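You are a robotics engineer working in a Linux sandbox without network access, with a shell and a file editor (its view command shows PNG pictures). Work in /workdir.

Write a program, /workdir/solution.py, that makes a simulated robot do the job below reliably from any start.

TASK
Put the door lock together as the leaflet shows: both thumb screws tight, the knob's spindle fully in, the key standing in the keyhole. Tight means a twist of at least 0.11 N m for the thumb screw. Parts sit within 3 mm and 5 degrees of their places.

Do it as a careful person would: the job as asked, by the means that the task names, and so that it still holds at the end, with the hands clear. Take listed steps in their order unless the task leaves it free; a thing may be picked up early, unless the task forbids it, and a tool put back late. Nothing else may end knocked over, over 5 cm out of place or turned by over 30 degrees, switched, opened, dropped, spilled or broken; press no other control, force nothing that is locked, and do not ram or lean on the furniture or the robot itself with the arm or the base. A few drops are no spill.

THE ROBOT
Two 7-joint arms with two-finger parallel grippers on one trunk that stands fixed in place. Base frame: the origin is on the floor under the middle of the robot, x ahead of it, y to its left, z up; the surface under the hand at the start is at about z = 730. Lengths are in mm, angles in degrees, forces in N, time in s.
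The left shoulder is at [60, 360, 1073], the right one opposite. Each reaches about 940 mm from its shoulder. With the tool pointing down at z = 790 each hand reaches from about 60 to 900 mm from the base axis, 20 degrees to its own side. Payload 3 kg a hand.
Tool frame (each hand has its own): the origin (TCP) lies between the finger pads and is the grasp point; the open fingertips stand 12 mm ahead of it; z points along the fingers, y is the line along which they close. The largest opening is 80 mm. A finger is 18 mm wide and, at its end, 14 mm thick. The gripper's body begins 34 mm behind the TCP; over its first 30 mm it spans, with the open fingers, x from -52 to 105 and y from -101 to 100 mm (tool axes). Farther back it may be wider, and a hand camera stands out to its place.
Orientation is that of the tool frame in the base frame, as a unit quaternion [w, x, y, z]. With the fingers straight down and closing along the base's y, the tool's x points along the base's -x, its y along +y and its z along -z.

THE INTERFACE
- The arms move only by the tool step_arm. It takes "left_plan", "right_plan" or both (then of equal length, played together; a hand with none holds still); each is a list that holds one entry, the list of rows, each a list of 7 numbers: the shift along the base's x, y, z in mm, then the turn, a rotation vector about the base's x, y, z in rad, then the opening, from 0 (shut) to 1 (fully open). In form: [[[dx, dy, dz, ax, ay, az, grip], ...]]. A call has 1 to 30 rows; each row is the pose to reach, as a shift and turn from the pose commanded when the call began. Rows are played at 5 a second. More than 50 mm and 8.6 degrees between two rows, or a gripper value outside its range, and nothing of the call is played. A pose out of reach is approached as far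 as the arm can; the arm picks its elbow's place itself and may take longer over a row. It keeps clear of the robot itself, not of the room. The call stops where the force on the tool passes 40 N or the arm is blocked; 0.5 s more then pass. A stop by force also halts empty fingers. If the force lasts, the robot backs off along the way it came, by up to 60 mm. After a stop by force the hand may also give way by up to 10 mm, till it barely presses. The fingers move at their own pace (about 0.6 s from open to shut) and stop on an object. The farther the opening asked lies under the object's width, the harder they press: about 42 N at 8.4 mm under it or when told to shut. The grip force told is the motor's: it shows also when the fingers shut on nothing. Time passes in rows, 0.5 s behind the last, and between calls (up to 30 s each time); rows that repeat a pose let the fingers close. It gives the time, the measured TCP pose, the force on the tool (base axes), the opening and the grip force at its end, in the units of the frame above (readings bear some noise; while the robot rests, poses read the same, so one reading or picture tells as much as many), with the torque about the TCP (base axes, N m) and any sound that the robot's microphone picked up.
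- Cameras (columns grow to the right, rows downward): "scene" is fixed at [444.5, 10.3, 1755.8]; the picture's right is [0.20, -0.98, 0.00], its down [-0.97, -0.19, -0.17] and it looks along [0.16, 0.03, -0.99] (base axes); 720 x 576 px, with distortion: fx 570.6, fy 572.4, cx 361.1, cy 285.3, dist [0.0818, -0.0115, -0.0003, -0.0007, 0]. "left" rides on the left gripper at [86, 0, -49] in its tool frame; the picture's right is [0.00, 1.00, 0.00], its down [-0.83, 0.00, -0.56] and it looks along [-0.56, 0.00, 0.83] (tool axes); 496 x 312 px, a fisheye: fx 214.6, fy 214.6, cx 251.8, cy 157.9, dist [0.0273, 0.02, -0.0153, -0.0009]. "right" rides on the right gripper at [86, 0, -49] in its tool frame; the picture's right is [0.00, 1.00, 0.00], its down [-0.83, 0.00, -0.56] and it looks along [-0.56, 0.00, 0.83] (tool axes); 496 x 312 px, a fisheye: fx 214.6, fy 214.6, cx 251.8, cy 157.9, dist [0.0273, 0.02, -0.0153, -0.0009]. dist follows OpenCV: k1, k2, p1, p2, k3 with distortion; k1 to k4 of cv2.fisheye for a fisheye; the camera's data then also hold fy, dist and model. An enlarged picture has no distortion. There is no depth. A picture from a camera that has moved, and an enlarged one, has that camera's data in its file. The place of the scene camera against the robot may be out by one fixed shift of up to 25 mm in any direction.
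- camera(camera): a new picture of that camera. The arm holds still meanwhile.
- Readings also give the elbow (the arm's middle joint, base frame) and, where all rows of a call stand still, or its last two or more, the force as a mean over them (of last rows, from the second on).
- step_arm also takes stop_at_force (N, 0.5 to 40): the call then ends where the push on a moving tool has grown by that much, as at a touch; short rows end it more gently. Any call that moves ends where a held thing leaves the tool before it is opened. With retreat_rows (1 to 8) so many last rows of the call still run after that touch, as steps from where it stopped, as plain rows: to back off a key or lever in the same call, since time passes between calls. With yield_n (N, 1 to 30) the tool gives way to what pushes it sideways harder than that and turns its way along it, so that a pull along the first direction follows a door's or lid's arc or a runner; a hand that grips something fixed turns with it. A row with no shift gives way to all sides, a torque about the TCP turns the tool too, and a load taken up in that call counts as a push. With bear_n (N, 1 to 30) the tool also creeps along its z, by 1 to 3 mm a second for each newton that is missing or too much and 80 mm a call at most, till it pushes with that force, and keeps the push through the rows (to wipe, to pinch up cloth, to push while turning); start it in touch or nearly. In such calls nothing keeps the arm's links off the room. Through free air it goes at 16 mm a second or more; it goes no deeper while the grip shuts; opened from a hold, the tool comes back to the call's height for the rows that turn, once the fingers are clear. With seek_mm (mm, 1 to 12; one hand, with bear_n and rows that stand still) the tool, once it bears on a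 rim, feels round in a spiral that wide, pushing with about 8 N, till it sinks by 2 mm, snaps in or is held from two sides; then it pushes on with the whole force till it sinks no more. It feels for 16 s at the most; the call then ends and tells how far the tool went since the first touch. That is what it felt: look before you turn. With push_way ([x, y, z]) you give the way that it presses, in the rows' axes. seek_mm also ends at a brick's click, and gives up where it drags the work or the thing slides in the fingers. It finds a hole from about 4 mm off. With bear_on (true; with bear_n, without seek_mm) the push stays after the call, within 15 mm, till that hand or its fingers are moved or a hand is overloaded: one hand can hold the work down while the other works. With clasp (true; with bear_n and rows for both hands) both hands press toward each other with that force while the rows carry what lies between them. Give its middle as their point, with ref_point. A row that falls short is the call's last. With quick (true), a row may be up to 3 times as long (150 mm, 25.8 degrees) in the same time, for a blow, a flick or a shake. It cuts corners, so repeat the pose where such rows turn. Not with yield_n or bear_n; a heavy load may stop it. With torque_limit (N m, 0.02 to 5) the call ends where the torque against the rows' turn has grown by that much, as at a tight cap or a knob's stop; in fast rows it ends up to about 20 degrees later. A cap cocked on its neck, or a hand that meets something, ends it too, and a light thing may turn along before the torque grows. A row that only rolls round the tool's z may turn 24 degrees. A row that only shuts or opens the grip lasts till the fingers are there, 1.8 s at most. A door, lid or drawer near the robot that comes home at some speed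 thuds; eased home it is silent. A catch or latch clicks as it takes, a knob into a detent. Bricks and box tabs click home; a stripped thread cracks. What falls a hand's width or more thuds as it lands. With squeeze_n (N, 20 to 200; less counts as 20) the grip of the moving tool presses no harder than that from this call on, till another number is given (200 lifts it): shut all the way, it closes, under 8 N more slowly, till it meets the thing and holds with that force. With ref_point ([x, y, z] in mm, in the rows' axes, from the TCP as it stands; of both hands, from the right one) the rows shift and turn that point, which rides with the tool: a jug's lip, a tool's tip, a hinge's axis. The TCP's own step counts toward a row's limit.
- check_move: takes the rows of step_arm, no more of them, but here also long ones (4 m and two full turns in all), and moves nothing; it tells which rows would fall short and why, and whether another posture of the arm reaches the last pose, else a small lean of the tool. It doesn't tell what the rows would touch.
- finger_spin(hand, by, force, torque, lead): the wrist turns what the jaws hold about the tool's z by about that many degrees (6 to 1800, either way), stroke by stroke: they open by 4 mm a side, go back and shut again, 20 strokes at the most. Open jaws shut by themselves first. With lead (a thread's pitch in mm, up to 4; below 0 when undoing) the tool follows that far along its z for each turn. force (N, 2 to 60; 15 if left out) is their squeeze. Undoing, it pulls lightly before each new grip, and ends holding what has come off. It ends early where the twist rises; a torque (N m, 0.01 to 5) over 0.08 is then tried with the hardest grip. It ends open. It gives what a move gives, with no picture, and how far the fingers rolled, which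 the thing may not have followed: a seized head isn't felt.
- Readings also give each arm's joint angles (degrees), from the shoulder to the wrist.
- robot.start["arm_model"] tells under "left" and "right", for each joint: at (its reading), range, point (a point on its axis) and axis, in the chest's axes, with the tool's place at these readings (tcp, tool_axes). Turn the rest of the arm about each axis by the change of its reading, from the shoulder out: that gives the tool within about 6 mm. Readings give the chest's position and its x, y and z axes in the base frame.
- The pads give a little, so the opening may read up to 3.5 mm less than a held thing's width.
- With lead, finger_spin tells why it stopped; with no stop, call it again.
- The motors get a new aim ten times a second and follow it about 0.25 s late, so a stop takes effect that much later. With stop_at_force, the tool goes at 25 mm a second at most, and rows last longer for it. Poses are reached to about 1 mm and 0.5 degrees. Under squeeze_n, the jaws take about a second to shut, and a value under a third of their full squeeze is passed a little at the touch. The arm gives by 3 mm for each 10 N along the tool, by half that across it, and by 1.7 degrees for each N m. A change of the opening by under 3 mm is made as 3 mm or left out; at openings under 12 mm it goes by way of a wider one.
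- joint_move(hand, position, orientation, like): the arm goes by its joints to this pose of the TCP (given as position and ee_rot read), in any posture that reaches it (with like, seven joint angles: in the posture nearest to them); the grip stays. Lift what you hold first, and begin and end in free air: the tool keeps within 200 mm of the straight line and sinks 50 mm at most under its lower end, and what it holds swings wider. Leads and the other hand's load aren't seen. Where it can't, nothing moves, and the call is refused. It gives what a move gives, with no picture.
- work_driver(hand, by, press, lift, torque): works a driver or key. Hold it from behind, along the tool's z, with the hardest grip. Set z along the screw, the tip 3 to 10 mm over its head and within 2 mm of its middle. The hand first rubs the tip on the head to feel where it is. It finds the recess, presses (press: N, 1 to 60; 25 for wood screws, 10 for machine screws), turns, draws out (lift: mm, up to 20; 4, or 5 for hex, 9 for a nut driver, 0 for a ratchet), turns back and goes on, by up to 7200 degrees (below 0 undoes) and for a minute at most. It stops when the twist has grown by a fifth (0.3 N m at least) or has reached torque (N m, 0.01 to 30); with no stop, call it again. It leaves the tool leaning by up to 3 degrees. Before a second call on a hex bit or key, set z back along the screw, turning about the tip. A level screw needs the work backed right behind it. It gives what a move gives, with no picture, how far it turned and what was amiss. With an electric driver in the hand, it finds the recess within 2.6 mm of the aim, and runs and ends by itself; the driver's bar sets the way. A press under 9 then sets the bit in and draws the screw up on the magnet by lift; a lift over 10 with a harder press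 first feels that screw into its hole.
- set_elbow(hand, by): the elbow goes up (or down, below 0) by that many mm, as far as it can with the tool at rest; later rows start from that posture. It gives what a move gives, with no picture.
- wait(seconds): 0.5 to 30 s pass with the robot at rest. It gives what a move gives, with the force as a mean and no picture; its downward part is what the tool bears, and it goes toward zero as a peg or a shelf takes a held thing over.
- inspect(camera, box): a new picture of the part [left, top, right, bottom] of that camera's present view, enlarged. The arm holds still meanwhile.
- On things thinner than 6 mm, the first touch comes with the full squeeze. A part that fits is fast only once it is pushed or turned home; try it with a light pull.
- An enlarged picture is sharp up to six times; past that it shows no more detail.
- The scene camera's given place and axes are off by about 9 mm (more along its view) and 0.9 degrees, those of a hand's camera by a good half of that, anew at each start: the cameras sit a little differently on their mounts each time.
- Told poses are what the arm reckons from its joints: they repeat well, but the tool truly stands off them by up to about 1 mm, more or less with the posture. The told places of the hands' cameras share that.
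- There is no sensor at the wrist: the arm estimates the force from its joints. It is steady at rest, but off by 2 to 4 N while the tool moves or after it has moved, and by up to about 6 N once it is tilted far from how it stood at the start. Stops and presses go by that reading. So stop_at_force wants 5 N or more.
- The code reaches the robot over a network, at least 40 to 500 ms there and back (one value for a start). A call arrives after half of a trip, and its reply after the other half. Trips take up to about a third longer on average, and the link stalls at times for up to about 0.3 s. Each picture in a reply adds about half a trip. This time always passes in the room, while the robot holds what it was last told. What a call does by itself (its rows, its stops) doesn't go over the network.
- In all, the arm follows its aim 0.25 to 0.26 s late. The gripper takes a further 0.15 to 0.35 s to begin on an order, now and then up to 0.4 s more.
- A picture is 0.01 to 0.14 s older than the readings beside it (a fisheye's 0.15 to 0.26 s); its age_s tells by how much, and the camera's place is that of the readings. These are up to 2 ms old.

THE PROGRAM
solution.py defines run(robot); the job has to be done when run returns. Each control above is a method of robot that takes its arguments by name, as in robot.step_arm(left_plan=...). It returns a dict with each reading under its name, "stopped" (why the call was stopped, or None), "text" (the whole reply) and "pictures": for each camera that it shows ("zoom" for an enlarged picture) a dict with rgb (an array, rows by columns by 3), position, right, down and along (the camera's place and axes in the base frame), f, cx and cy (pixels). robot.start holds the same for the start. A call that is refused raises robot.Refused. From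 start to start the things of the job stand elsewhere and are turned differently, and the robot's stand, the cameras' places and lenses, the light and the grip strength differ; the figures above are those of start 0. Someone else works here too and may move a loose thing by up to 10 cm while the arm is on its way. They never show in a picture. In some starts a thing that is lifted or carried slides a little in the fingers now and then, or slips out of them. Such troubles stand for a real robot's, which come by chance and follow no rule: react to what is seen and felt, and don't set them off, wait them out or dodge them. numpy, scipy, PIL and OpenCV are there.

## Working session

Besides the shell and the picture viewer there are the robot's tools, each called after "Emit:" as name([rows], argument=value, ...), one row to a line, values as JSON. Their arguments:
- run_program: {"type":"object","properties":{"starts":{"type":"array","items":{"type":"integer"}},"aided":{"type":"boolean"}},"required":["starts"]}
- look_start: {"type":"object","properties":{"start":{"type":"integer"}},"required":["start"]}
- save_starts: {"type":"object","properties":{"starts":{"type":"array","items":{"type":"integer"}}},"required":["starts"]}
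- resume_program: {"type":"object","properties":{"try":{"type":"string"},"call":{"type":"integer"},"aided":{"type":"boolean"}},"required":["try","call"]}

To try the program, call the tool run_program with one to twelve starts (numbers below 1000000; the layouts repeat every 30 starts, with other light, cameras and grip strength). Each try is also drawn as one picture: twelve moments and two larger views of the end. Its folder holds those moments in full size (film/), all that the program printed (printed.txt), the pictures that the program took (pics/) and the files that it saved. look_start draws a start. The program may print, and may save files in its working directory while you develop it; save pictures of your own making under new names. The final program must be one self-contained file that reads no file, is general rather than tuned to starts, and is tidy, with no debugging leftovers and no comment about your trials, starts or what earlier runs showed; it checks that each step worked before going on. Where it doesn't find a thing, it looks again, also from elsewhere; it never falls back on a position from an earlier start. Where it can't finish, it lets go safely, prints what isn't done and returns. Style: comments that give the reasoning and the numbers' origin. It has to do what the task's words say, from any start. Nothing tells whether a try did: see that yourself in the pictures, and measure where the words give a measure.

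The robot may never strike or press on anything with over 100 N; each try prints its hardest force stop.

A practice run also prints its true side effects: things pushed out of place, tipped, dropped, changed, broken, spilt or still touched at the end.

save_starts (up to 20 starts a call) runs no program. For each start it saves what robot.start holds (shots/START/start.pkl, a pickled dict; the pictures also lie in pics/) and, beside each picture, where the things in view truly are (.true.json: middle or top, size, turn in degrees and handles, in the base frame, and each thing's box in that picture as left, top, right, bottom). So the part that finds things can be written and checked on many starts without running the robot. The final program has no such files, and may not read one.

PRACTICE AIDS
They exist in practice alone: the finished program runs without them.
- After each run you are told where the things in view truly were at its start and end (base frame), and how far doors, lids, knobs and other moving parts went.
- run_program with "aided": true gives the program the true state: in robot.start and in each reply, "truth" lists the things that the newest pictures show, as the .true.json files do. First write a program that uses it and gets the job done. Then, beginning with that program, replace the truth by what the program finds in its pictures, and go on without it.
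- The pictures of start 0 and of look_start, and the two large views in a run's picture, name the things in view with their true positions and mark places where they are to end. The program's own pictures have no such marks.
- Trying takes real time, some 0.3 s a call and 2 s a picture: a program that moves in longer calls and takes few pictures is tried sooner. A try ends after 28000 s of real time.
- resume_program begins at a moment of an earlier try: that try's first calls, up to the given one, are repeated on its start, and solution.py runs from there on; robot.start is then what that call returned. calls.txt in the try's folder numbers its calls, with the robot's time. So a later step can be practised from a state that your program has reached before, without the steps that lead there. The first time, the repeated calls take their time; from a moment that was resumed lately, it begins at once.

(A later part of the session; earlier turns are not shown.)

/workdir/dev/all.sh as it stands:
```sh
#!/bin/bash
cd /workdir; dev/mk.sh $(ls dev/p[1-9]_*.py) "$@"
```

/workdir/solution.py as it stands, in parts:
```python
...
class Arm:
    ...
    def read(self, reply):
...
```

```bash
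cd /workdir && cat dev/p8_job.py; cat dev/hooks.py dev/ckpt.py; cat dev/e17.py
```

```text
# ----------------------------------------------------------------------------
# The job.
# ----------------------------------------------------------------------------

# A screw meets its thread with the tip 18.8 mm up, and is home at 14.5 mm. The thread is M5 x 0.8.
THREAD, HOME, PITCH = 18.8, 14.5, 0.8
# N m: a fifth over the 0.11 asked for; or only just over it, should the pads slip on the head before that.
TIGHT, JUST_TIGHT = 0.13, 0.115
# The leaflet's steps: each part with its seat in the case's frame.
STEPS = [("dead bolt", pose(27.7, -13, FLOOR)), *(("lever", pose(*PIVOT, FLOOR + 2.85 * k)) for k in (1, 2, 3)),
         ("latch bolt", pose(52.3, 34.1, FLOOR)), ("follower", pose(*HUB, FLOOR)), ("spring", pose(*SPRING_PIN, FLOOR)),
         ("cover", pose(z=RIM)), *(("thumb screw", pose(*at, THREAD - 0.5)) for at in BOSSES),
         ("knob", pose(*HUB, 6.1)), ("key", pose(*KEYHOLE, FLOOR))]
INSIDE, ON_TOP = range(0, 7), range(3, 7)  # the steps under the cover; those of them whose parts stay in sight


class Job(Hands):
    def __init__(self, robot):
        super().__init__(robot)
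        self.fitted = {}  # the number of each step that is done, and its part
        self.attempt = 0  # how often the present step has been tried before
        self.place = None  # where the case was put for the work

    def persist(self, step, *arguments):
        """Repeats a step till it tells that it is done; after trouble, finds out how things stand first."""
        troubled, last, self.bench.unrest = False, "it does not come right", 0
        for self.attempt in range(12):
            try:
                if troubled:
                    self.recover()
                troubled = False
                if step(*arguments):
                    return
            except (Trouble, IndexError, ValueError) as trouble:  # the last two: nothing at all found in a picture
                self.bench.unrest += 2 * (self.attempt > 0)
                troubled, last = True, trouble
                print(f"Trying again: {trouble}.")
        raise Stuck(last)

    def put_away(self, arm):
        """Sets the load down on a free place near by."""
        thing = arm.load
        arm.reach(raised(arm.T, max(0, self.bench.depth(thing.points, 2, [thing]) + 8)), step=5)
        held = Move(0, arm, Grasp(inv(arm.hold), arm.gripped + 1), 0)
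        move = (thing.kind.lies is None and self.bench.detour(thing, [held], thing.middle)) or self.bench.righting(thing, [held])
        if not move:
            raise Stuck(f"there is no place to set the {thing.name} down")
        self.set_down(move)

    def recover(self):
        """Empties the hands, then makes sure of the thing in work and of the lock."""
        for arm in self.arms:
            if arm.holds():
                self.put_away(arm)
            elif arm.T[2, 3] < self.bench.table + 150:
                arm.load = None
                arm.open_to(max(arm.width + 5, arm.opening))
                arm.go(raised(arm.T, 40), step=8)
            arm.load = None
        if self.subject:
            for thing in dict.fromkeys([self.lock(), self.subject]):
                self.find_again(thing)

    def get_bearings(self):
        """Calibrates both cameras and finds the things."""
        self.case, self.bench.things, shots, views = None, [], {}, []
        for arm in self.arms:
            self.use(arm)
            shots[arm] = self.see_fingers(arm)
            views += self.survey(arm)
        self.case, heights = self.add("case", self.find_case(views)[0]), []
        for arm in self.arms[::-1]:
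            if not self.calibrate(arm, shots[arm]):
                raise Trouble("the case does not show from near by")
            heights.append(self.case.T[2, 3])
        self.bench.table = float(np.mean(heights))
        self.find_parts(views)
        return True

    def set_aside(self, thing, place):
        """Takes a loose part off another, or out of the room that the work at place needs."""
        bench = self.bench
        bench.reserved = Thing("workplace", place)
        move = bench.detour(thing, bench.takes(thing), thing.middle) or bench.righting(thing, bench.takes(thing))
        bench.reserved = None
        if not move:
            raise Stuck(f"there is no place to set the {thing.name} aside")
        self.take(thing, move)
        self.set_down(move)

    def find_missing(self):
        """Searches again for a part that the first look missed; it may lie under the cover."""
        missing = [name for name in LOOSE if not self.bench.all(name)]
        if missing:
            T = self.search(missing[0])
            if T is None:
                self.set_aside(self.bench.all("cover")[0], self.bench.all("cover")[0].T)
                T = self.search(missing[0])
            if T is None:
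                raise Stuck(f"the {missing[0]} cannot be found")
            self.add(missing[0], T)
        return len(missing) < 2

    def make_room(self):
        """Takes the cover off any part that it lies on, and brings the case where both hands reach all of it."""
        bench, case, cover = self.bench, self.case, self.bench.all("cover")[0]
        place, blocking = bench.workplace(case)
        if place is None:
            raise Stuck("there is no room to work")
        if any(cover.depth(thing.points, 0) > 0 for thing in bench.things if thing.name in LOOSE and thing is not cover):
            blocking = [cover]
        if blocking:
            self.set_aside(blocking[0], place)
            return False
        if place is not case.T:
            move = bench.cheapest(case, bench.takes(case)[:10], [place], [0])
            if not move:
                raise Trouble("the case cannot be brought to its place")
            self.take(case, move)
            self.set_down(move)
            self.check_lock(move.arm, (2, 2, 1, 0.15, 0.15, 1))
        self.place = case.T
        return True

    def sits(self, thing, seat):
        """Whether a part is well within the 3 mm and 5 degrees allowed; if so, it is noted as part of the lock."""
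        off = twist(inv(self.case.T @ seat) @ thing.T)
        off[5] *= len(thing.kind.turns) == 1  # a round part's yaw does not show
        # No part can sink under its seat: what reads so is the picture's error along the line of sight.
        lean = 5 if thing.name == "key" else 3.5  # the key is free to lean in its hole
        if norm(off[:2]) < 2 and -3 < off[2] < 2 and norm(off[3:]) < lean and abs(off[5]) < 3:
            thing.seat = seat @ pose(*off[:2], 0, off[5])
            thing.T = self.case.T @ thing.seat
        return thing.seat is not None

    def install(self, name, seat):
        """One go at a step: the part into its seat, or else to a place where it can be taken better."""
        if self.lock() is self.case and gap(self.case.T, self.place, self.case.kind.keys) > 25:  # someone has moved it
            self.make_room()
            return False
        bench, goals = self.bench, [self.case.T @ seat @ pose(yaw=turn) for turn in KINDS[name].turns]
        loose = [thing for thing in bench.all(name) if thing.seat is None]
        if any(self.sits(thing, seat) for thing in loose):
            return True
        # A part that has ended up on the lock comes first: it is in the way of the others.
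        loose = [thing for thing in loose if bench.covers(self.case, self.case.T, [thing])] or loose
        routes = [route for route in ((*bench.route(thing, goals), thing) for thing in loose) if route[0]]
        if not routes:
            raise Stuck(f"no hand can bring the {name} to its place")
        move, final, thing = min(routes, key=lambda route: route[0].cost + 5 * (not route[1]))
        arm = move.arm
        self.take(thing, move)
        if not final:
            self.set_down(move)
            return False
        if name == "knob":  # only now does it show how the spindle is turned
            self.check_spindle(arm)
            move = bench.cheapest(thing, [Move(0, arm, Grasp(inv(arm.hold), move.grasp.width), 0)], goals, [0])
            if not move:
                raise Trouble("the knob cannot be put in as it is held")
        seat = inv(self.case.T) @ move.goal
        self.insert(move, seat)
        self.let_go(arm, move.grasp.width)
        self.check_lock(arm, (0.6, 0.6, 0.5, 0.1, 0.1, 0.5))
        thing.T = self.case.T @ seat
        if not self.locate(thing, arm.look(np.r_[thing.points - 3, thing.points + 3]), (1, 1, 1, 1, 1, 3), 3):
            raise Trouble(f"the {name} does not show in its seat")
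        return self.sits(thing, seat)

    def screw_height(self, arm, screw):
        """Measures how high a screw stands in its hole, from the hand above it."""
        self.check_lock(arm, (2, 2, 0.5, 0.1, 0.1, 1.5))
        views = arm.look(np.r_[screw.points - 4, screw.points + 4])
        fit = measure(SCREW, screw.T, views, (0.2, 0.2, 2.5, 0.3, 0.3, 0.1), self.occluders(screw.points, screw))
        if fit.support < SURE:
            screw.seat = None
            raise Stuck("a thumb screw has left its hole")
        screw.seat = pose(*screw.seat[:2, 3], (inv(self.case.T) @ fit.T)[2, 3])
        screw.T = self.case.T @ screw.seat
        return screw.seat[2, 3]

    def tighten(self, screw):
        """One go at turning a screw home: done when the wrist has felt the twist and the head is seen to be down."""
        self.subject = screw
        moves = [move for move in self.bench.takes(screw) if not move.grasp.leans]
        if not moves:
            raise Stuck("no hand can reach a thumb screw")
        move = min(moves, key=lambda move: move.cost + abs(move.arm.roll(screw.T @ move.grasp.T)[0]) / 60
                   + norm(move.arm.T[:3, 3] - screw.middle) / 200)
        arm = move.arm
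        self.use(arm)
        self.travel(arm, raised(screw.T @ move.grasp.T, 30), 26)
        upright = hand_at((0, 0, 0), lean_and_heading(arm.T)[1])
        height = self.screw_height(arm, screw)
        goal = self.trim(arm, pose(*apply(screw.T, move.grasp.T[:3, 3])) @ upright, np.zeros((1, 3)))
        arm.go(raised(goal, 30))
        if arm.lower(goal, 5) > 2:
            raise Trouble("the fingers met something on the way down to a thumb screw")
        # A turn more than it should take; no more, since slipping pads climb off the head.
        left, stopped = 360 * (max(0, height - HOME) / PITCH + 1), None
        while left > 30 and not stopped:
            arm.call("finger_spin", hand=arm.name, by=float(min(left, 900)), lead=PITCH,
                     torque=TIGHT if self.attempt < 4 else JUST_TIGHT)
            left -= max(arm.reply["fingers rolled"], 90)
            stopped = arm.reply["stopped"]
        felt = "torque asked for" in str(stopped)
        arm.opening = max(arm.width, 24)
        self.rise(arm)
        height = self.screw_height(arm, screw)
        return felt and height < HOME + 1.2

    def carry_out(self, step):
        name, seat = STEPS[step]
        self.persist(self.install, name, seat)
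        part = next(thing for thing in self.bench.all(name) if thing.seat is not None and thing not in self.fitted.values())
        if name == "thumb screw":
            self.persist(self.tighten, part)
        self.fitted[step] = part

    def complete(self, steps):
        for step in steps:
            if step not in self.fitted:
                self.carry_out(step)

    def review(self, steps):
        """Looks the lock over from two sides, since one step may have shifted another's part.
        Where a part shows better somewhere off its seat, or not at all, its step is open again."""
        lock = self.subject = self.lock()
        parts = {step: self.fitted[step] for step in steps if step in self.fitted}
        views = self.close_views(np.vstack([thing.points for thing in (lock, *parts.values())]), 2, 220, widest=0.46)
        if not self.locate(lock, views, LEVEL):
            raise Trouble("the lock is not where it was")
        for step, part in parts.items():
            others = self.occluders(part.points, part)
            there, off = (measure(part.shape, part.T, views, spread, others, tries=3)
                          for spread in ((0.6, 0.6, 0.4, 0.4, 0.4, 0.8), (3, 3, 0.5, 0.4, 0.4, 5)))
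            if part.name in ROUND:
                off = best_yaw(part.shape, off, views, others, ALL_TURNS)
            shifted = gap(off.T, part.T, part.kind.skin) > 2.5 and off.support > there.support + 0.08
            if shifted or max(there.support, off.support) < 0.8 * SURE:
                print(f"The {part.name} seems to be off its seat.")
                part.seat, self.subject = None, self.fitted.pop(step)
                self.find_again(part)
        return True

    def assemble(self):
        self.complete(INSIDE)
        self.persist(self.review, ON_TOP)
        self.complete(range(len(STEPS)))

    def run(self):
        for step in (self.get_bearings, self.find_missing, self.make_room):
            self.persist(step)
        self.assemble()

    def withdraw(self):
        """Lets go of what is still held, as low as it will go, and takes both hands away."""
        for arm in self.arms:
            try:
                if arm.holds():
                    arm.lower(raised(arm.T, self.bench.table - arm.T[2, 3]), 4)
                    self.let_go(arm, arm.width, 4)
                arm.load = None
                self.park(arm)
            except Trouble as trouble:
                print(f"While withdrawing: {trouble}.")


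def run(robot):
    job = Job(robot)
    try:
        job.run()
        print("The lock is put together.")
    except Stuck as reason:
        left = [name for step, (name, _) in enumerate(STEPS) if step not in job.fitted]
        print(f"Stopped, because {reason}. Not done: {', '.join(left) or 'the last look at the lock'}.")
    finally:
        job.withdraw()
# ---- dev only ----
import pickle, os, time
np.set_printoptions(precision=2, suppress=True, linewidth=200)
LOG = open('log.txt', 'w'); COUNT = [0]; CLOCK = [0]
def log(*a):
    print(f'[{CLOCK[0]:.0f}s c{CALLS[0]}]', *a, file=LOG, flush=True)
CALLS = [0]
class Spy:
    def __init__(s, robot): s._r = robot; s.start = robot.start; s.Refused = robot.Refused
    def __getattr__(s, name):
        f = getattr(s._r, name)
        def g(**kw):
            r = f(**kw); CALLS[0] += 1; CLOCK[0] = r.get('t', CLOCK[0])
            if r.get('truth'): s.truth = r['truth']
            if name == 'finger_spin': log('  keys', [k for k in r if not k.startswith(('left', 'right'))]) if CALLS[0] % 50 == 0 or not hasattr(Spy, 'seen') else 0; Spy.seen = 1
            extra = [l for l in r['text'].split('\n') if not l.startswith(('t:', 'left_', 'right_', 'chest', 'left joints', 'right joints')) and l.strip()]
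            if extra and name != 'inspect': log('  !', name, {k: v for k, v in kw.items() if 'plan' not in k}, ' | '.join(extra).replace('; the commanded pose now lies on the row\'s line, as far along as the tool got', '')[:400])
            return r
        return g
def name_of(shape): return next((k.name for k in KINDS.values() if k.shape is shape), 'other')
_measure = measure
def measure(shape, T, views, spread, others=(), frame=None, tries=2):
    fit = _measure(shape, T, views, spread, others, frame, tries)
    fr = pose(*apply(T, shape.middle)) if frame is None else frame
    COUNT[0] += 1
    sd = np.sqrt(np.diag(np.linalg.inv(fit.information + np.diag(1 / np.square(spread)))))
    log(f'  fit {COUNT[0]} {name_of(shape)} {"hand" if views[0].told is MOUNT else ""} v{len(views)} n{fit.count} s{fit.support:.2f} d', twist(inv(fr) @ fit.T @ inv(T) @ fr), 'sd', sd)
    v = max(views[-4:], key=lambda v: len(v.samples(shape, fit.T, (), 12)[0]) * v.f); im = cv2.resize(v.rgb[:, :, ::-1], None, fx=1.5, fy=1.5, interpolation=cv2.INTER_CUBIC)
    p, d = v.samples(shape, fit.T, others, 5)
    for q in v.pixels(apply(inv(v.camera) @ fit.T, p)): cv2.circle(im, tuple(np.int32(((q + .5) * 1.5 - .5) * 16)), 10, (255, 0, 255), -1, cv2.LINE_AA, 4)
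    cv2.putText(im, f'{COUNT[0]} {name_of(shape)} {fit.support:.2f}', (5, 20), 0, 0.7, (255, 0, 0), 2)
    os.makedirs('fits', exist_ok=True); cv2.imwrite(f'fits/{COUNT[0]:03d}.jpg', im)
    return fit
def true_things(truth, table=730):
    names = {'lock case': 'case', 'lock lever': 'lever', 'square-holed follower': 'follower', 'latch spring': 'spring', 'lock cover': 'cover', 'door knob': 'knob', 'iron key': 'key'}
    out = []
    for t in truth:
        n = names.get(t['name'], t['name'])
        if n not in KINDS: continue
        sh = KINDS[n].shape; z = t['foot_top_z'][0]
        out.append(Thing(n, pose(*t['centre'][:2], z, t['yaw']) @ pose(*-sh.middle[:2])))
    return out

def wrap_method(cls, name, before=None, after=None):
    f = getattr(cls, name)
    def g(s, *a, **k):
        if before: before(s, *a, **k)
        r = f(s, *a, **k)
        if after: after(s, r, *a, **k)
        return r
    setattr(cls, name, g)
def _exc(s, *a): Exception.__init__(s, *a); log(type(s).__name__.upper(), *a)
Trouble.__init__ = _exc; Stuck.__init__ = _exc
wrap_method(Job, 'take', lambda s, t, m: log('==', t.name, m.arm.name, 'cost', round(m.cost, 1), 'at', t.middle.round(), 'tilt', round(tilt_of(t.T)), 'grasp', m.grasp.T[:3, 3], np.round(np.r_[lean_and_heading(m.grasp.T)]), m.opening, m.drop, 'wind', round(m.arm.winding())))
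wrap_method(Job, 'set_down', lambda s, m: log('set_down', m.arm.load.name, m.goal[:3, 3].round(), 'tilt', round(tilt_of(m.goal))))
wrap_method(Job, 'insert', lambda s, m, seat: log('insert', m.arm.load.name))
wrap_method(Job, 'check_hold', None, lambda s, r, arm: s.case and norm((arm.load.middle - s.case.middle)[:2]) < 90 and log('  held', twist(inv(s.case.T) @ arm.load.T), arm.reply['stopped']))
wrap_method(Job, 'sits', lambda s, t, seat: norm((inv(s.case.T @ seat) @ t.T)[:3, 3]) < 30 and log('seated', t.name, twist(inv(s.case.T @ seat) @ t.T)))
wrap_method(Job, 'screw_height', None, lambda s, r, *a: log('screw', round(r, 2), s.case.T[:2, 3], round(yaw_of(s.case.T), 1)))
wrap_method(Job, 'examine', None, lambda s, r, n, T, t: log('examined', n, apply(T, KINDS[n].shape.middle), '->', apply(r.T, KINDS[n].shape.middle), 'tilt', round(tilt_of(r.T)), 's', round(r.support, 2)))
wrap_method(Job, 'find_again', lambda s, t: log('find again', t.name, t.middle), lambda s, r, t: log('found again', t.name, t.middle, 'tilt', round(tilt_of(t.T))))
wrap_method(Job, 'calibrate', None, lambda s, r, arm, shots: log('calibrated', arm.name, twist(arm.mounting), s.case.T[:3, 3], round(yaw_of(s.case.T), 1), r))
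wrap_method(Job, 'find_parts', None, lambda s, r, v: log('found', [(t.name, t.middle.round().tolist(), round(yaw_of(t.T))) for t in s.bench.things]))
wrap_method(Bench, 'workplace', None, lambda s, r, c: r[0] is not None and log('workplace', r[0][:2, 3], round(yaw_of(r[0])), [b.name for b in r[1]]))
wrap_method(Job, 'carry_out', lambda s, step: save_state(s, step))
wrap_method(Job, 'review', lambda s, steps: log('review', steps))
wrap_method(Arm, 'unwind', lambda s: log('unwind', s.name, round(s.winding())), lambda s, r: log('unwound', round(s.winding())))
wrap_method(Job, 'check_spindle', None, lambda s, r, arm: log('spindle', arm.votes.argmax() / 2, 'room yaw', round(yaw_of(arm.load.T), 1)))
_run = run
def run(robot): _run(Spy(robot))
# dev checkpoints: state saved before each step, for resume_program
def save_state(job, tag):
    st=dict(table=job.bench.table, outline=job.bench.outline, things=[(t.name,t.T,t.seat) for t in job.bench.things],
            arms=[(a.mounting,a.wood,a.bias,a.opening) for a in job.arms], calls=CALLS[0], t=CLOCK[0], fitted={k: job.bench.things.index(t) for k, t in job.fitted.items()})
    pickle.dump(st,open(f'state_{tag}.pkl','wb')); log('## checkpoint',tag,'call',CALLS[0])
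def load_state(job, st):
    job.bench.table, job.bench.outline = st['table'], st['outline']
    for n,T,seat in st['things']: job.add(n,T).seat=seat
    job.case=job.bench.all('case')[0]; job.place=job.case.T
    for a,(m,w,b,o) in zip(job.arms,st['arms']): a.mounting,a.wood,a.bias,a.opening=m,w,b,o; a.read(job.robot.start)
    CALLS[0]=st['calls']; job.fitted={k: job.bench.things[i] for k, i in st.get('fitted', {}).items()}
def resumed(robot, start):
    spy=Spy(robot); old=pickle.load(open(start,'rb'))
    spy.start={**old, **robot.start, 'pictures': old['pictures']}
    return spy
def precise(job, sp, tag):
    views = job.close_views(np.vstack([job.case.points]), 2, 170, widest=0.4)
    job.locate(job.case, views, LEVEL); seat = job.case.T @ STEPS[6][1]
    f = measure(SPRING, seat, views, (1, 1, 1, 1, 1, 4), job.occluders(sp.points, sp), tries=4)
    log('TRIAL', tag, 'quick', twist(inv(STEPS[6][1]) @ sp.seat)[5] if sp.seat is not None else None, 'precise', twist(inv(seat) @ f.T), round(f.support, 2))
    sp.T = f.T
def run(robot):
    n = 140 if robot.start['t'] > 560 else 133
    job = Job(resumed(robot, f'/workdir/shots/{n % 30}/start.pkl'))
    load_state(job, pickle.load(open(f'/workdir/runs/033_start{n}/state_6.pkl','rb')))
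    sp = job.bench.all('spring')[0]; kind = KINDS['spring']; allg = kind.grasps
    H = [(heading, abs(wrap(heading - 10, 180)) / 30) for heading, _ in AROUND]
    def only(tips, drop):
        kind.grasps = sorted(pinches([(0, 0, tips, 12.3, 0)], H), key=lambda g: g.cost); kind.drops = (drop,)
    for k in range(8):
        tips, drop = [(9.5, 3), (11, 1.5)][k % 2]
        only(tips, drop)
        job.persist(job.install, *STEPS[6]); precise(job, sp, f'tips {tips}')
        only(12.2, 0.5); sp.seat = None
        if k % 4 < 2:
            move, final = job.bench.route(sp, [job.case.T @ STEPS[6][1]])
            try:
                job.take(sp, move); job.insert(move, STEPS[6][1]); job.let_go(move.arm, 12.3); sp.T = job.case.T @ STEPS[6][1]
                precise(job, sp, 'reseat')
            except Trouble: job.recover()
        for _ in range(3):
            try:
                job.set_aside(sp, job.case.T); break
            except Trouble: job.recover()
```

```bash
cd /workdir && cat dev/t8.py && cat dev/t10.py && cat dev/t29.py && cat dev/lib.py && nproc
```

```text
# plan simulator: found things (cached), perfect hands
exec(open('/workdir/dev/lib.py').read())
OUT=[]
def log(*a): pass
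def save_state(*a): pass
class Sim(Job):
    def confirm(s,name,sightings,thing=None,sides=1): return sightings[0][1]
    def take(s,thing,move):
        move.arm.T=thing.T@move.grasp.T; move.arm.load,move.arm.hold=thing,inv(move.grasp.T); s.t=thing
        OUT.append(f"{thing.name.split()[-1][:3] if 'bolt' not in thing.name else thing.name[:4]}{move.arm.name[0].upper()}{move.cost:.0f}")
    def set_down(s,move): s.settle(move.arm.load,move.goal); OUT[-1]+='>(%d,%d)'%tuple(move.arm.load.middle[:2]); move.arm.load=None
    def insert(s,move,seat): move.arm.load.T=s.case.T@seat
    def let_go(s,arm,*a): arm.load=None
    def check_lock(s,*a): pass
    def locate(s,*a): return True
    def review(s,*a): return True
    def check_spindle(s,*a): pass
    def tighten(s,screw):
        screw.seat=pose(*screw.seat[:2,3],HOME); screw.T=s.case.T@screw.seat; return True
Arm.look=lambda *a: []
def found(n):
    S=Sim(FakeRobot(n)); f=f'/workdir/dev/cal/found{n}.pkl'
    if not os.path.exists(f):
        V=survey(n)
        for a,v in zip(S.arms,(V[0],V[-1])): a.mounting,a.wood=v.arm.mounting,v.arm.wood
        for v in V: v.arm=S.arms[v.arm.name=='right']
        S.case=S.add('case',S.find_case(V)[0]); S.find_parts(V)
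        pickle.dump((S.bench.outline,[(t.name,t.T) for t in S.bench.things]),open(f,'wb'))
    S.bench.outline,th=pickle.load(open(f,'rb')); S.bench.things=[]
    for name,T in th: S.add(name,T)
    S.case=S.bench.all('case')[0]; return S
if __name__=='__main__':
  for n in map(int,sys.argv[1:]):
    S=found(n); t0=time.time(); OUT.clear()
    try: S.persist(S.make_room); S.assemble()
    except Stuck as e: OUT.append(f'STUCK {e}')
    print(n,' '.join(OUT),f'[{time.time()-t0:.0f}s]',flush=True)
__name__='x'; exec(open('/workdir/dev/t8.py').read())
def fall(thing,T):
    # quasi-static: lower the middle by small rolls
    P=thing.shape.points[ConvexHull(thing.shape.points).vertices]-thing.kind.skin.mean(0); up=T[2,:3].copy(); R=T.copy(); rng=np.random.default_rng(0)
    for it in range(400):
        c=up+rng.normal(0,0.02,(30,3)); c/=np.linalg.norm(c,axis=1,keepdims=True); h=-(P@c.T).min(0)
        if h.min()<-(P@up).min(): up=c[h.argmin()]
    w=T[:3,:3]@up; Q=nudge(np.r_[0,0,0,Rotation.align_vectors([[0,0,1]],[w])[0].as_rotvec(degrees=True)]); m=apply(T,thing.shape.middle)
    N=pose(*m)@Q@pose(*-m)@T; return raised(N,730-apply(N,thing.shape.points)[:,2].min())
class Sim2(Sim):
    def take(s,thing,move):
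        Sim.take(s,thing,move); OUT[-1]=f"[t{tilt_of(thing.T):.0f} {move.arm.name[0].upper()}{move.cost:.0f} lean{180-tilt_of(move.arm.T):.0f}>{180-tilt_of(move.goal@move.grasp.T):.0f} d{move.drop}"
    def set_down(s,move):
        t=move.arm.load; s.settle(t,fall(t,move.goal) if tilt_of(move.goal)>1 else move.goal); OUT[-1]+=f' rel{tilt_of(move.goal):.0f}]'; move.arm.load=None
rng=np.random.default_rng(int(sys.argv[1])); want=sys.argv[3:] 
for n in rng.permutation(30)[:int(sys.argv[2])]:
    S=found(n); S.persist(S.make_room)
    for k,(name,seat) in enumerate(STEPS):
        loose=[t for t in S.bench.all(name) if t.seat is None]; thing=loose[0]
        if name!='cover' and (not want or name.split()[0] in want) and not (name=='lever' and len(loose)>1) and not (name=='thumb screw' and len(loose)>1):
            rests=list(tumbled(thing.kind))[:4]; rest=rests[rng.integers(len(rests))]
            for _ in range(200):
                c=thing.middle+rng.uniform(0,1)*(S.case.middle-thing.middle)+rng.normal(0,25,3)
                T=pose(*c[:2],730,rng.uniform(0,360))@pose(*-apply(rest,thing.shape.middle)[:2])@rest; p=apply(raised(T,1),thing.kind.skin)
                if S.bench.depth(p*[1,1,0]+[0,0,731],1,[thing])<0 and S.bench.inset(p)>0: break
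            thing.T=T; S.__class__=Sim2; OUT.clear(); t0=time.time()
            try: S.persist(S.install,name,seat)
            except Stuck as e: OUT.append(f'STUCK {e} t{tilt_of(thing.T):.0f}')
            print(n,name,' '.join(OUT[:4]+OUT[4:][-1:]),f'{time.time()-t0:.0f}s',flush=True); S.__class__=Sim
        thing.seat=seat if name!='thumb screw' else pose(*seat[:2,3],HOME); thing.T=S.case.T@thing.seat
exec(open('/workdir/dev/t23.py').read().split("if __name__")[0])
d='/workdir/runs/033_start138'; S=state(d,138,11); txt=open(d+'/log.txt').read(); data=[]
def views(cs,arm): return [View(p,arm) for c in cs for p in pic_of(d,c)]
L,R=S.arms
for c0,c1,mid in ((834,840,(609.5,245.6,735.3)),(945,951,(607,247.7,735)),(1043,1049,(613.3,243.1,735))):
    V=views(range(c0,c1+1),L); st=any_poses(KEY,V,np.array(mid),730,[],6)
    f=max((measure(KEY,T,V,(2,2,2,6,6,6)) for T in st),key=lambda f:f.support); f=measure(KEY,f.T,V,(1,1,1,3,3,3)); print(len(V),f.support,f.count,apply(f.T,KEY.middle),f.T[2,:3])
    for v in V:
        g=measure(KEY,f.T,[v],(1,1,1,1,1,1),tries=3); print('   ',round(g.support,2),g.count,twist(inv(f.T)@g.T)[:3],v.f); data.append([v,g.T])
    if c0==834:
        for v in views((875,877),L): g=measure(KEY,f.T,[v],(1,1,1,1,1,1),tries=3); data.append([v,g.T])
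for k,(v,T) in enumerate(data[:8]): cv2.imwrite(f'/workdir/out/s{k}.png',draw(v,[(KEY,T)],3 if v.f<700 else 1.6,k,True))
pickle.dump([(dict(rgb=v.rgb,f=v.f,cx=v.centre[0],cy=v.centre[1],right=v.camera[:3,0],down=v.camera[:3,1],along=v.camera[:3,2],position=v.camera[:3,3]),T) for v,T in data],open('/workdir/out/key.pkl','wb'))
import sys,pickle,glob,json,time,types
sys.path.insert(0,'/workdir/dev')
import os
for f in ('p1_geom','p2_view','p3_models','p4_arm','p5_plan','p6_find','p7_hands','p8_job'):
    if os.path.exists(f'/workdir/dev/{f}.py'): exec(compile(open(f'/workdir/dev/{f}.py').read(),f,'exec'))
from montage import montage
np.set_printoptions(precision=2,suppress=True,linewidth=200)
def pics(d,pat='*_zoom.json'):
    out=[]
    for f in sorted(glob.glob(d+'/pics/'+pat)):
        p=json.load(open(f)); p['rgb']=cv2.imread(f[:-4]+'png')[:,:,::-1].copy(); p['file']=f; out.append(p)
    return out
def fakearm(n): return types.SimpleNamespace(name=n,mounting=np.eye(4))
def survey(n,wide=False):
    d=[d for k in ('009','011','012','013') for d in glob.glob(f'/workdir/runs/{k}_start{n}')][0]
    A=[fakearm('left'),fakearm('right')]
    V=[View(p,A[i//10]) for i,p in enumerate(pics(d)) if wide or p['f']>500]
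    if os.path.exists(f'/workdir/dev/cal/{n}.pkl'):
        for a,x in zip(A,pickle.load(open(f'/workdir/dev/cal/{n}.pkl','rb'))): a.mounting=nudge(x)
    for a in A: a.wood=np.median(np.vstack([colour(v.tone[::8,::8]).reshape(-1,3) for v in V if v.arm is a]),0)
    return V
def truth(n):
    out={}
    for c in ('scene','left','right'):
        for x in json.load(open(f'/workdir/shots/{n}/pics/000_{c}.true.json'))['things']: out[(x['name'],tuple(x['centre']))]=x
    return list(out.values())
def draw(v,items,scale=2,label=None,crop=False,dots=True):
    im=cv2.resize(v.rgb[:,:,::-1],None,fx=scale,fy=scale,interpolation=cv2.INTER_CUBIC); U=[]
    for k,(shape,T) in enumerate(items):
        p,d=v.samples(shape,T,[x for j,x in enumerate(items) if j!=k],spacing=4)
        uv=v.pixels(apply(inv(v.camera)@T,p)); U.append(uv)
        for p in uv if dots else []: cv2.circle(im,tuple(np.int32(((p+0.5)*scale-0.5)*16)),10,[(255,0,0),(0,0,255),(0,200,0),(255,0,255)][k%4],-1,cv2.LINE_AA,4)
    if crop and len(U[0]):
        lo=np.maximum(U[0].min(0)-15,0)*scale; hi=(U[0].max(0)+15)*scale; im=im[int(lo[1]):int(hi[1]),int(lo[0]):int(hi[0])].copy()
    if label is not None: cv2.putText(im,str(label),(5,20),0,0.6,(255,0,0),2)
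    return im
def true_things(truth):
    names = {'lock case': 'case', 'lock lever': 'lever', 'square-holed follower': 'follower', 'latch spring': 'spring', 'lock cover': 'cover', 'door knob': 'knob', 'iron key': 'key','lock leaflet':'leaflet'}
    out = []
    for t in truth:
        n = names.get(t['name'], t['name'])
        if n not in KINDS: continue
        sh = KINDS[n].shape; z = t['foot_top_z'][0]
        T=pose(*t['centre'][:2], z, t['yaw']) @ pose(*-sh.middle[:2])
        if n=='leaflet': T=pose(*t['centre'][:2], z, t['yaw']+90) @ pose(*-sh.middle[:2])
        if t['tilt']>2:
            if n=='knob': T=pose(*t['centre'], t['yaw'],t['tilt']) @ pose(*-sh.middle)
            else: T=pose(*t['centre'], t['yaw']) @ pose(*-sh.middle)
        out.append(Thing(n,T))
    return out
class FakeRobot:
    def __init__(s,n): s.start=pickle.load(open(f'/workdir/shots/{n}/start.pkl','rb'))
def plot(B,extra=(),scale=0.45):
    im=np.full((int(700*scale),int(1400*scale),3),255,np.uint8)
    px=lambda P:np.int32(np.c_[700-P[:,1],1150-P[:,0]]*scale)
    if B.outline is not None: cv2.polylines(im,[px(B.outline.reshape(-1,2))],True,(0,150,0))
    for t,c in [(t,(0,0,0)) for t in B.things]+[(t,(0,0,255)) for t in extra]:
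        for q in px(t.points): 
            if 0<=q[1]<im.shape[0] and 0<=q[0]<im.shape[1]: im[q[1],q[0]]=c
    return im
2
```

```bash
cd /workdir && export OMP_NUM_THREADS=1 && (timeout 560 python dev/t8.py $(seq 0 14) > out/t8a.txt 2>&1 & timeout 560 python dev/t8.py $(seq 15 29) > out/t8b.txt 2>&1; wait); cat out/t8a.txt out/t8b.txt | cut -c1-260
```

```text
0 casL0>(648,90) deadL2 levL2 levL2 levL4 latcL4 folL2 sprR5 covR8>(756,-304) covR0 scrL0 scrL0 knoL0 keyR0 [4s]
1 casR0>(672,45) deadL2 levL2 levL2 levL2 latcL4 folR2 sprL3 covR0 scrR0 scrR0 knoL0 keyR0 [3s]
2 casR0>(660,15) deadL4 levL4 levL7 levL8 latcL4 folR2 sprR9>(758,-18) sprR3 covR0 scrL0 scrR0 knoL0 keyR0 [6s]
3 casL0>(708,0) deadL2 levL2 levL2 levL2 latcL4 folL2 sprL3 covR6 scrL0 scrL0 knoR0 keyR0 [3s]
4 casL0>(636,-30) deadL2 levL2 levL6 levL9 latcL4 folL2 sprL12>(774,40) sprL4 covR0 scrR0 scrR0 knoR0 keyR0 [5s]
5 casL0>(648,-75) deadR2 levL2 levL2 levL4 latcL4 folL7>(754,-20) folR2 sprR5 covR0 scrR0 scrR0 knoR0 keyR0 [4s]
6 casL0>(660,60) deadL6 levL2 levL2 levL2 latcL4 folL2 sprL3 covR8>(816,44) covL0 scrL0 scrL0 knoR0 keyR0 [4s]
7 deadL4 levL2 levL2 levL8 latcL4 folR2 sprL9>(756,10) sprR3 covR0 scrR0 scrR0 knoR0 keyR0 [5s]
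8 latcL1>(546,102) casL0>(684,15) deadL2 levL2 levL2 levL2 latcL4 folL2 sprR9>(786,-78) sprR3 covR0 scrL0 scrL0 knoR0 keyR0 [5s]
9 latcL1>(684,212) folL2>(594,-148) casL0>(660,15) deadL4 levL2 levL2 levL2 latcL4 folR2 sprR3 covR0 scrL0 scrR0 knoR0 keyR0 [7s]
10 casL0>(684,0) deadL4 levL2 levL2 levL2 latcL4 folL9>(774,70) folL2 sprR12>(774,-80) sprR3 covR6>(804,-80) covR0 scrR0 scrR0 knoR0 keyR0 [6s]
11 casL0>(648,75) deadL4 levL10 levL8 levL8 latcL6 folL7>(726,-2) folR2 sprR10>(546,-62) sprR3 covR0 scrL0 scrL0 knoR0 keyL0 [17s]
12 casR0>(648,15) deadR2 levL2 levL2 levL6 latcL4>(666,160) latcR4 folL2 sprR3 covR0 scrR0 scrR0 knoR0 keyR0 [4s]
13 casL0>(636,105) deadL2 levL7 levL6 levL6 latcL4 folL9>(742,88) folL2 sprR3 covR7 scrL0 scrL0 knoR0 keyL0 [4s]
14 casL0>(684,15) deadR6 levL5 levL6 levL6 latcR4 folL2 sprL3 covR0 scrR0 scrR0 knoR0 keyR0 [3s]
15 deadL2>(636,268) casR2>(660,60) deadL4 levL10 levL8 levL8 latcL7>(696,178) latcL4 folL2 sprL3 covR0 scrL0 scrL0 knoR8 keyL0 [10s]
16 casL0>(660,60) deadL15>(696,270) deadL2 levL2 levL2 levL2 latcL4 folL2 sprL3 covR0 scrL0 scrL0 knoR0 keyL0 [4s]
17 casR0>(684,-30) deadL2 levL2 levL2 levL6 latcL4 folL7>(724,130) folL2 sprL3 covR4 scrL0 scrL0 knoR0 keyR0 [4s]
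18 casR0>(636,45) deadL6 levL2 levL7 levL7 latcL6>(604,192) latcR4 folL2 sprR3 covR0 scrR0 scrR0 knoL0 keyR0 [3s]
19 covL8>(684,318) sprL2>(774,48) casL0>(636,90) deadL6 levL3 levL4 levL6 latcL5>(774,138) latcL4 folL2 sprL3 covL0 scrL0 scrL0 knoR0 keyR0 [6s]
20 knoR1>(694,-112) casL0>(648,75) deadL4 levL2 levL2 levL2 latcL4>(634,248) latcR4 folL2 sprR3 covR10>(754,-352) covR0 scrL0 scrR0 knoR0 keyR0 [6s]
21 casR0>(672,30) deadL6 levL2 levL2 levL2 latcR17>(786,130) latcL4 folL8>(786,130) folL2 sprR3 covR2 scrR0 scrR0 knoR0 keyR0 [4s]
22 deadL3>(608,220) casL0>(672,-45) deadL2 levL2 levL2 levL2 latcL4 folL2 sprR8>(758,-140) sprR3 covR0 scrR0 scrR0 knoR0 keyR0 [6s]
23 casR1>(648,75) deadL2 levL2 levL2 levL2 latcL4 folL2 sprL3 covR0 scrL0 scrR0 knoL0 keyR0 [4s]
24 casL0>(684,15) deadL2 levL2 levL2 levL2 latcL4 folL2 sprR9>(758,-80) sprR3 covR0 scrR0 scrR0 knoR6 keyR0 [5s]
25 casL0>(624,120) deadL2 levL2 levL4 levL6 latcL12>(786,140) latcL4 folL2 sprL8>(756,200) sprL3 covR0 scrL0 scrL0 knoL4 keyL0 [5s]
26 covR4>(818,-344) casL2>(672,45) deadL2 levL2 levL2 levL2 latcL4 folR2 sprR5 covR0 scrL0 scrL0 knoR0 keyR0 [5s]
27 covR13>(866,-376) deadR12>(776,44) deadR2 levL2 levL2 levL2 latcL4>(686,164) latcR4 folL2 sprL17>(746,44) sprL3 covR5 scrR0 scrR0 knoR0 keyR0 [6s]
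28 casL0>(636,120) deadL2 levL2 levL2 levL2 latcL4 folL9>(756,140) folL2 sprL3 covR5 scrL0 scrL0 knoL0 keyL0 [5s]
29 folL1>(544,8) casL0>(672,45) deadL2 levL2 levL2 levL2 latcL4 folL2 sprL3 covR2 scrL0 scrR0 knoR0 keyR0 [5s]
```

```bash
cd /workdir && dev/all.sh dev/hooks.py dev/ckpt.py && python -c "import ast;ast.parse(open('solution.py').read())"
```

```text
(no output)
```

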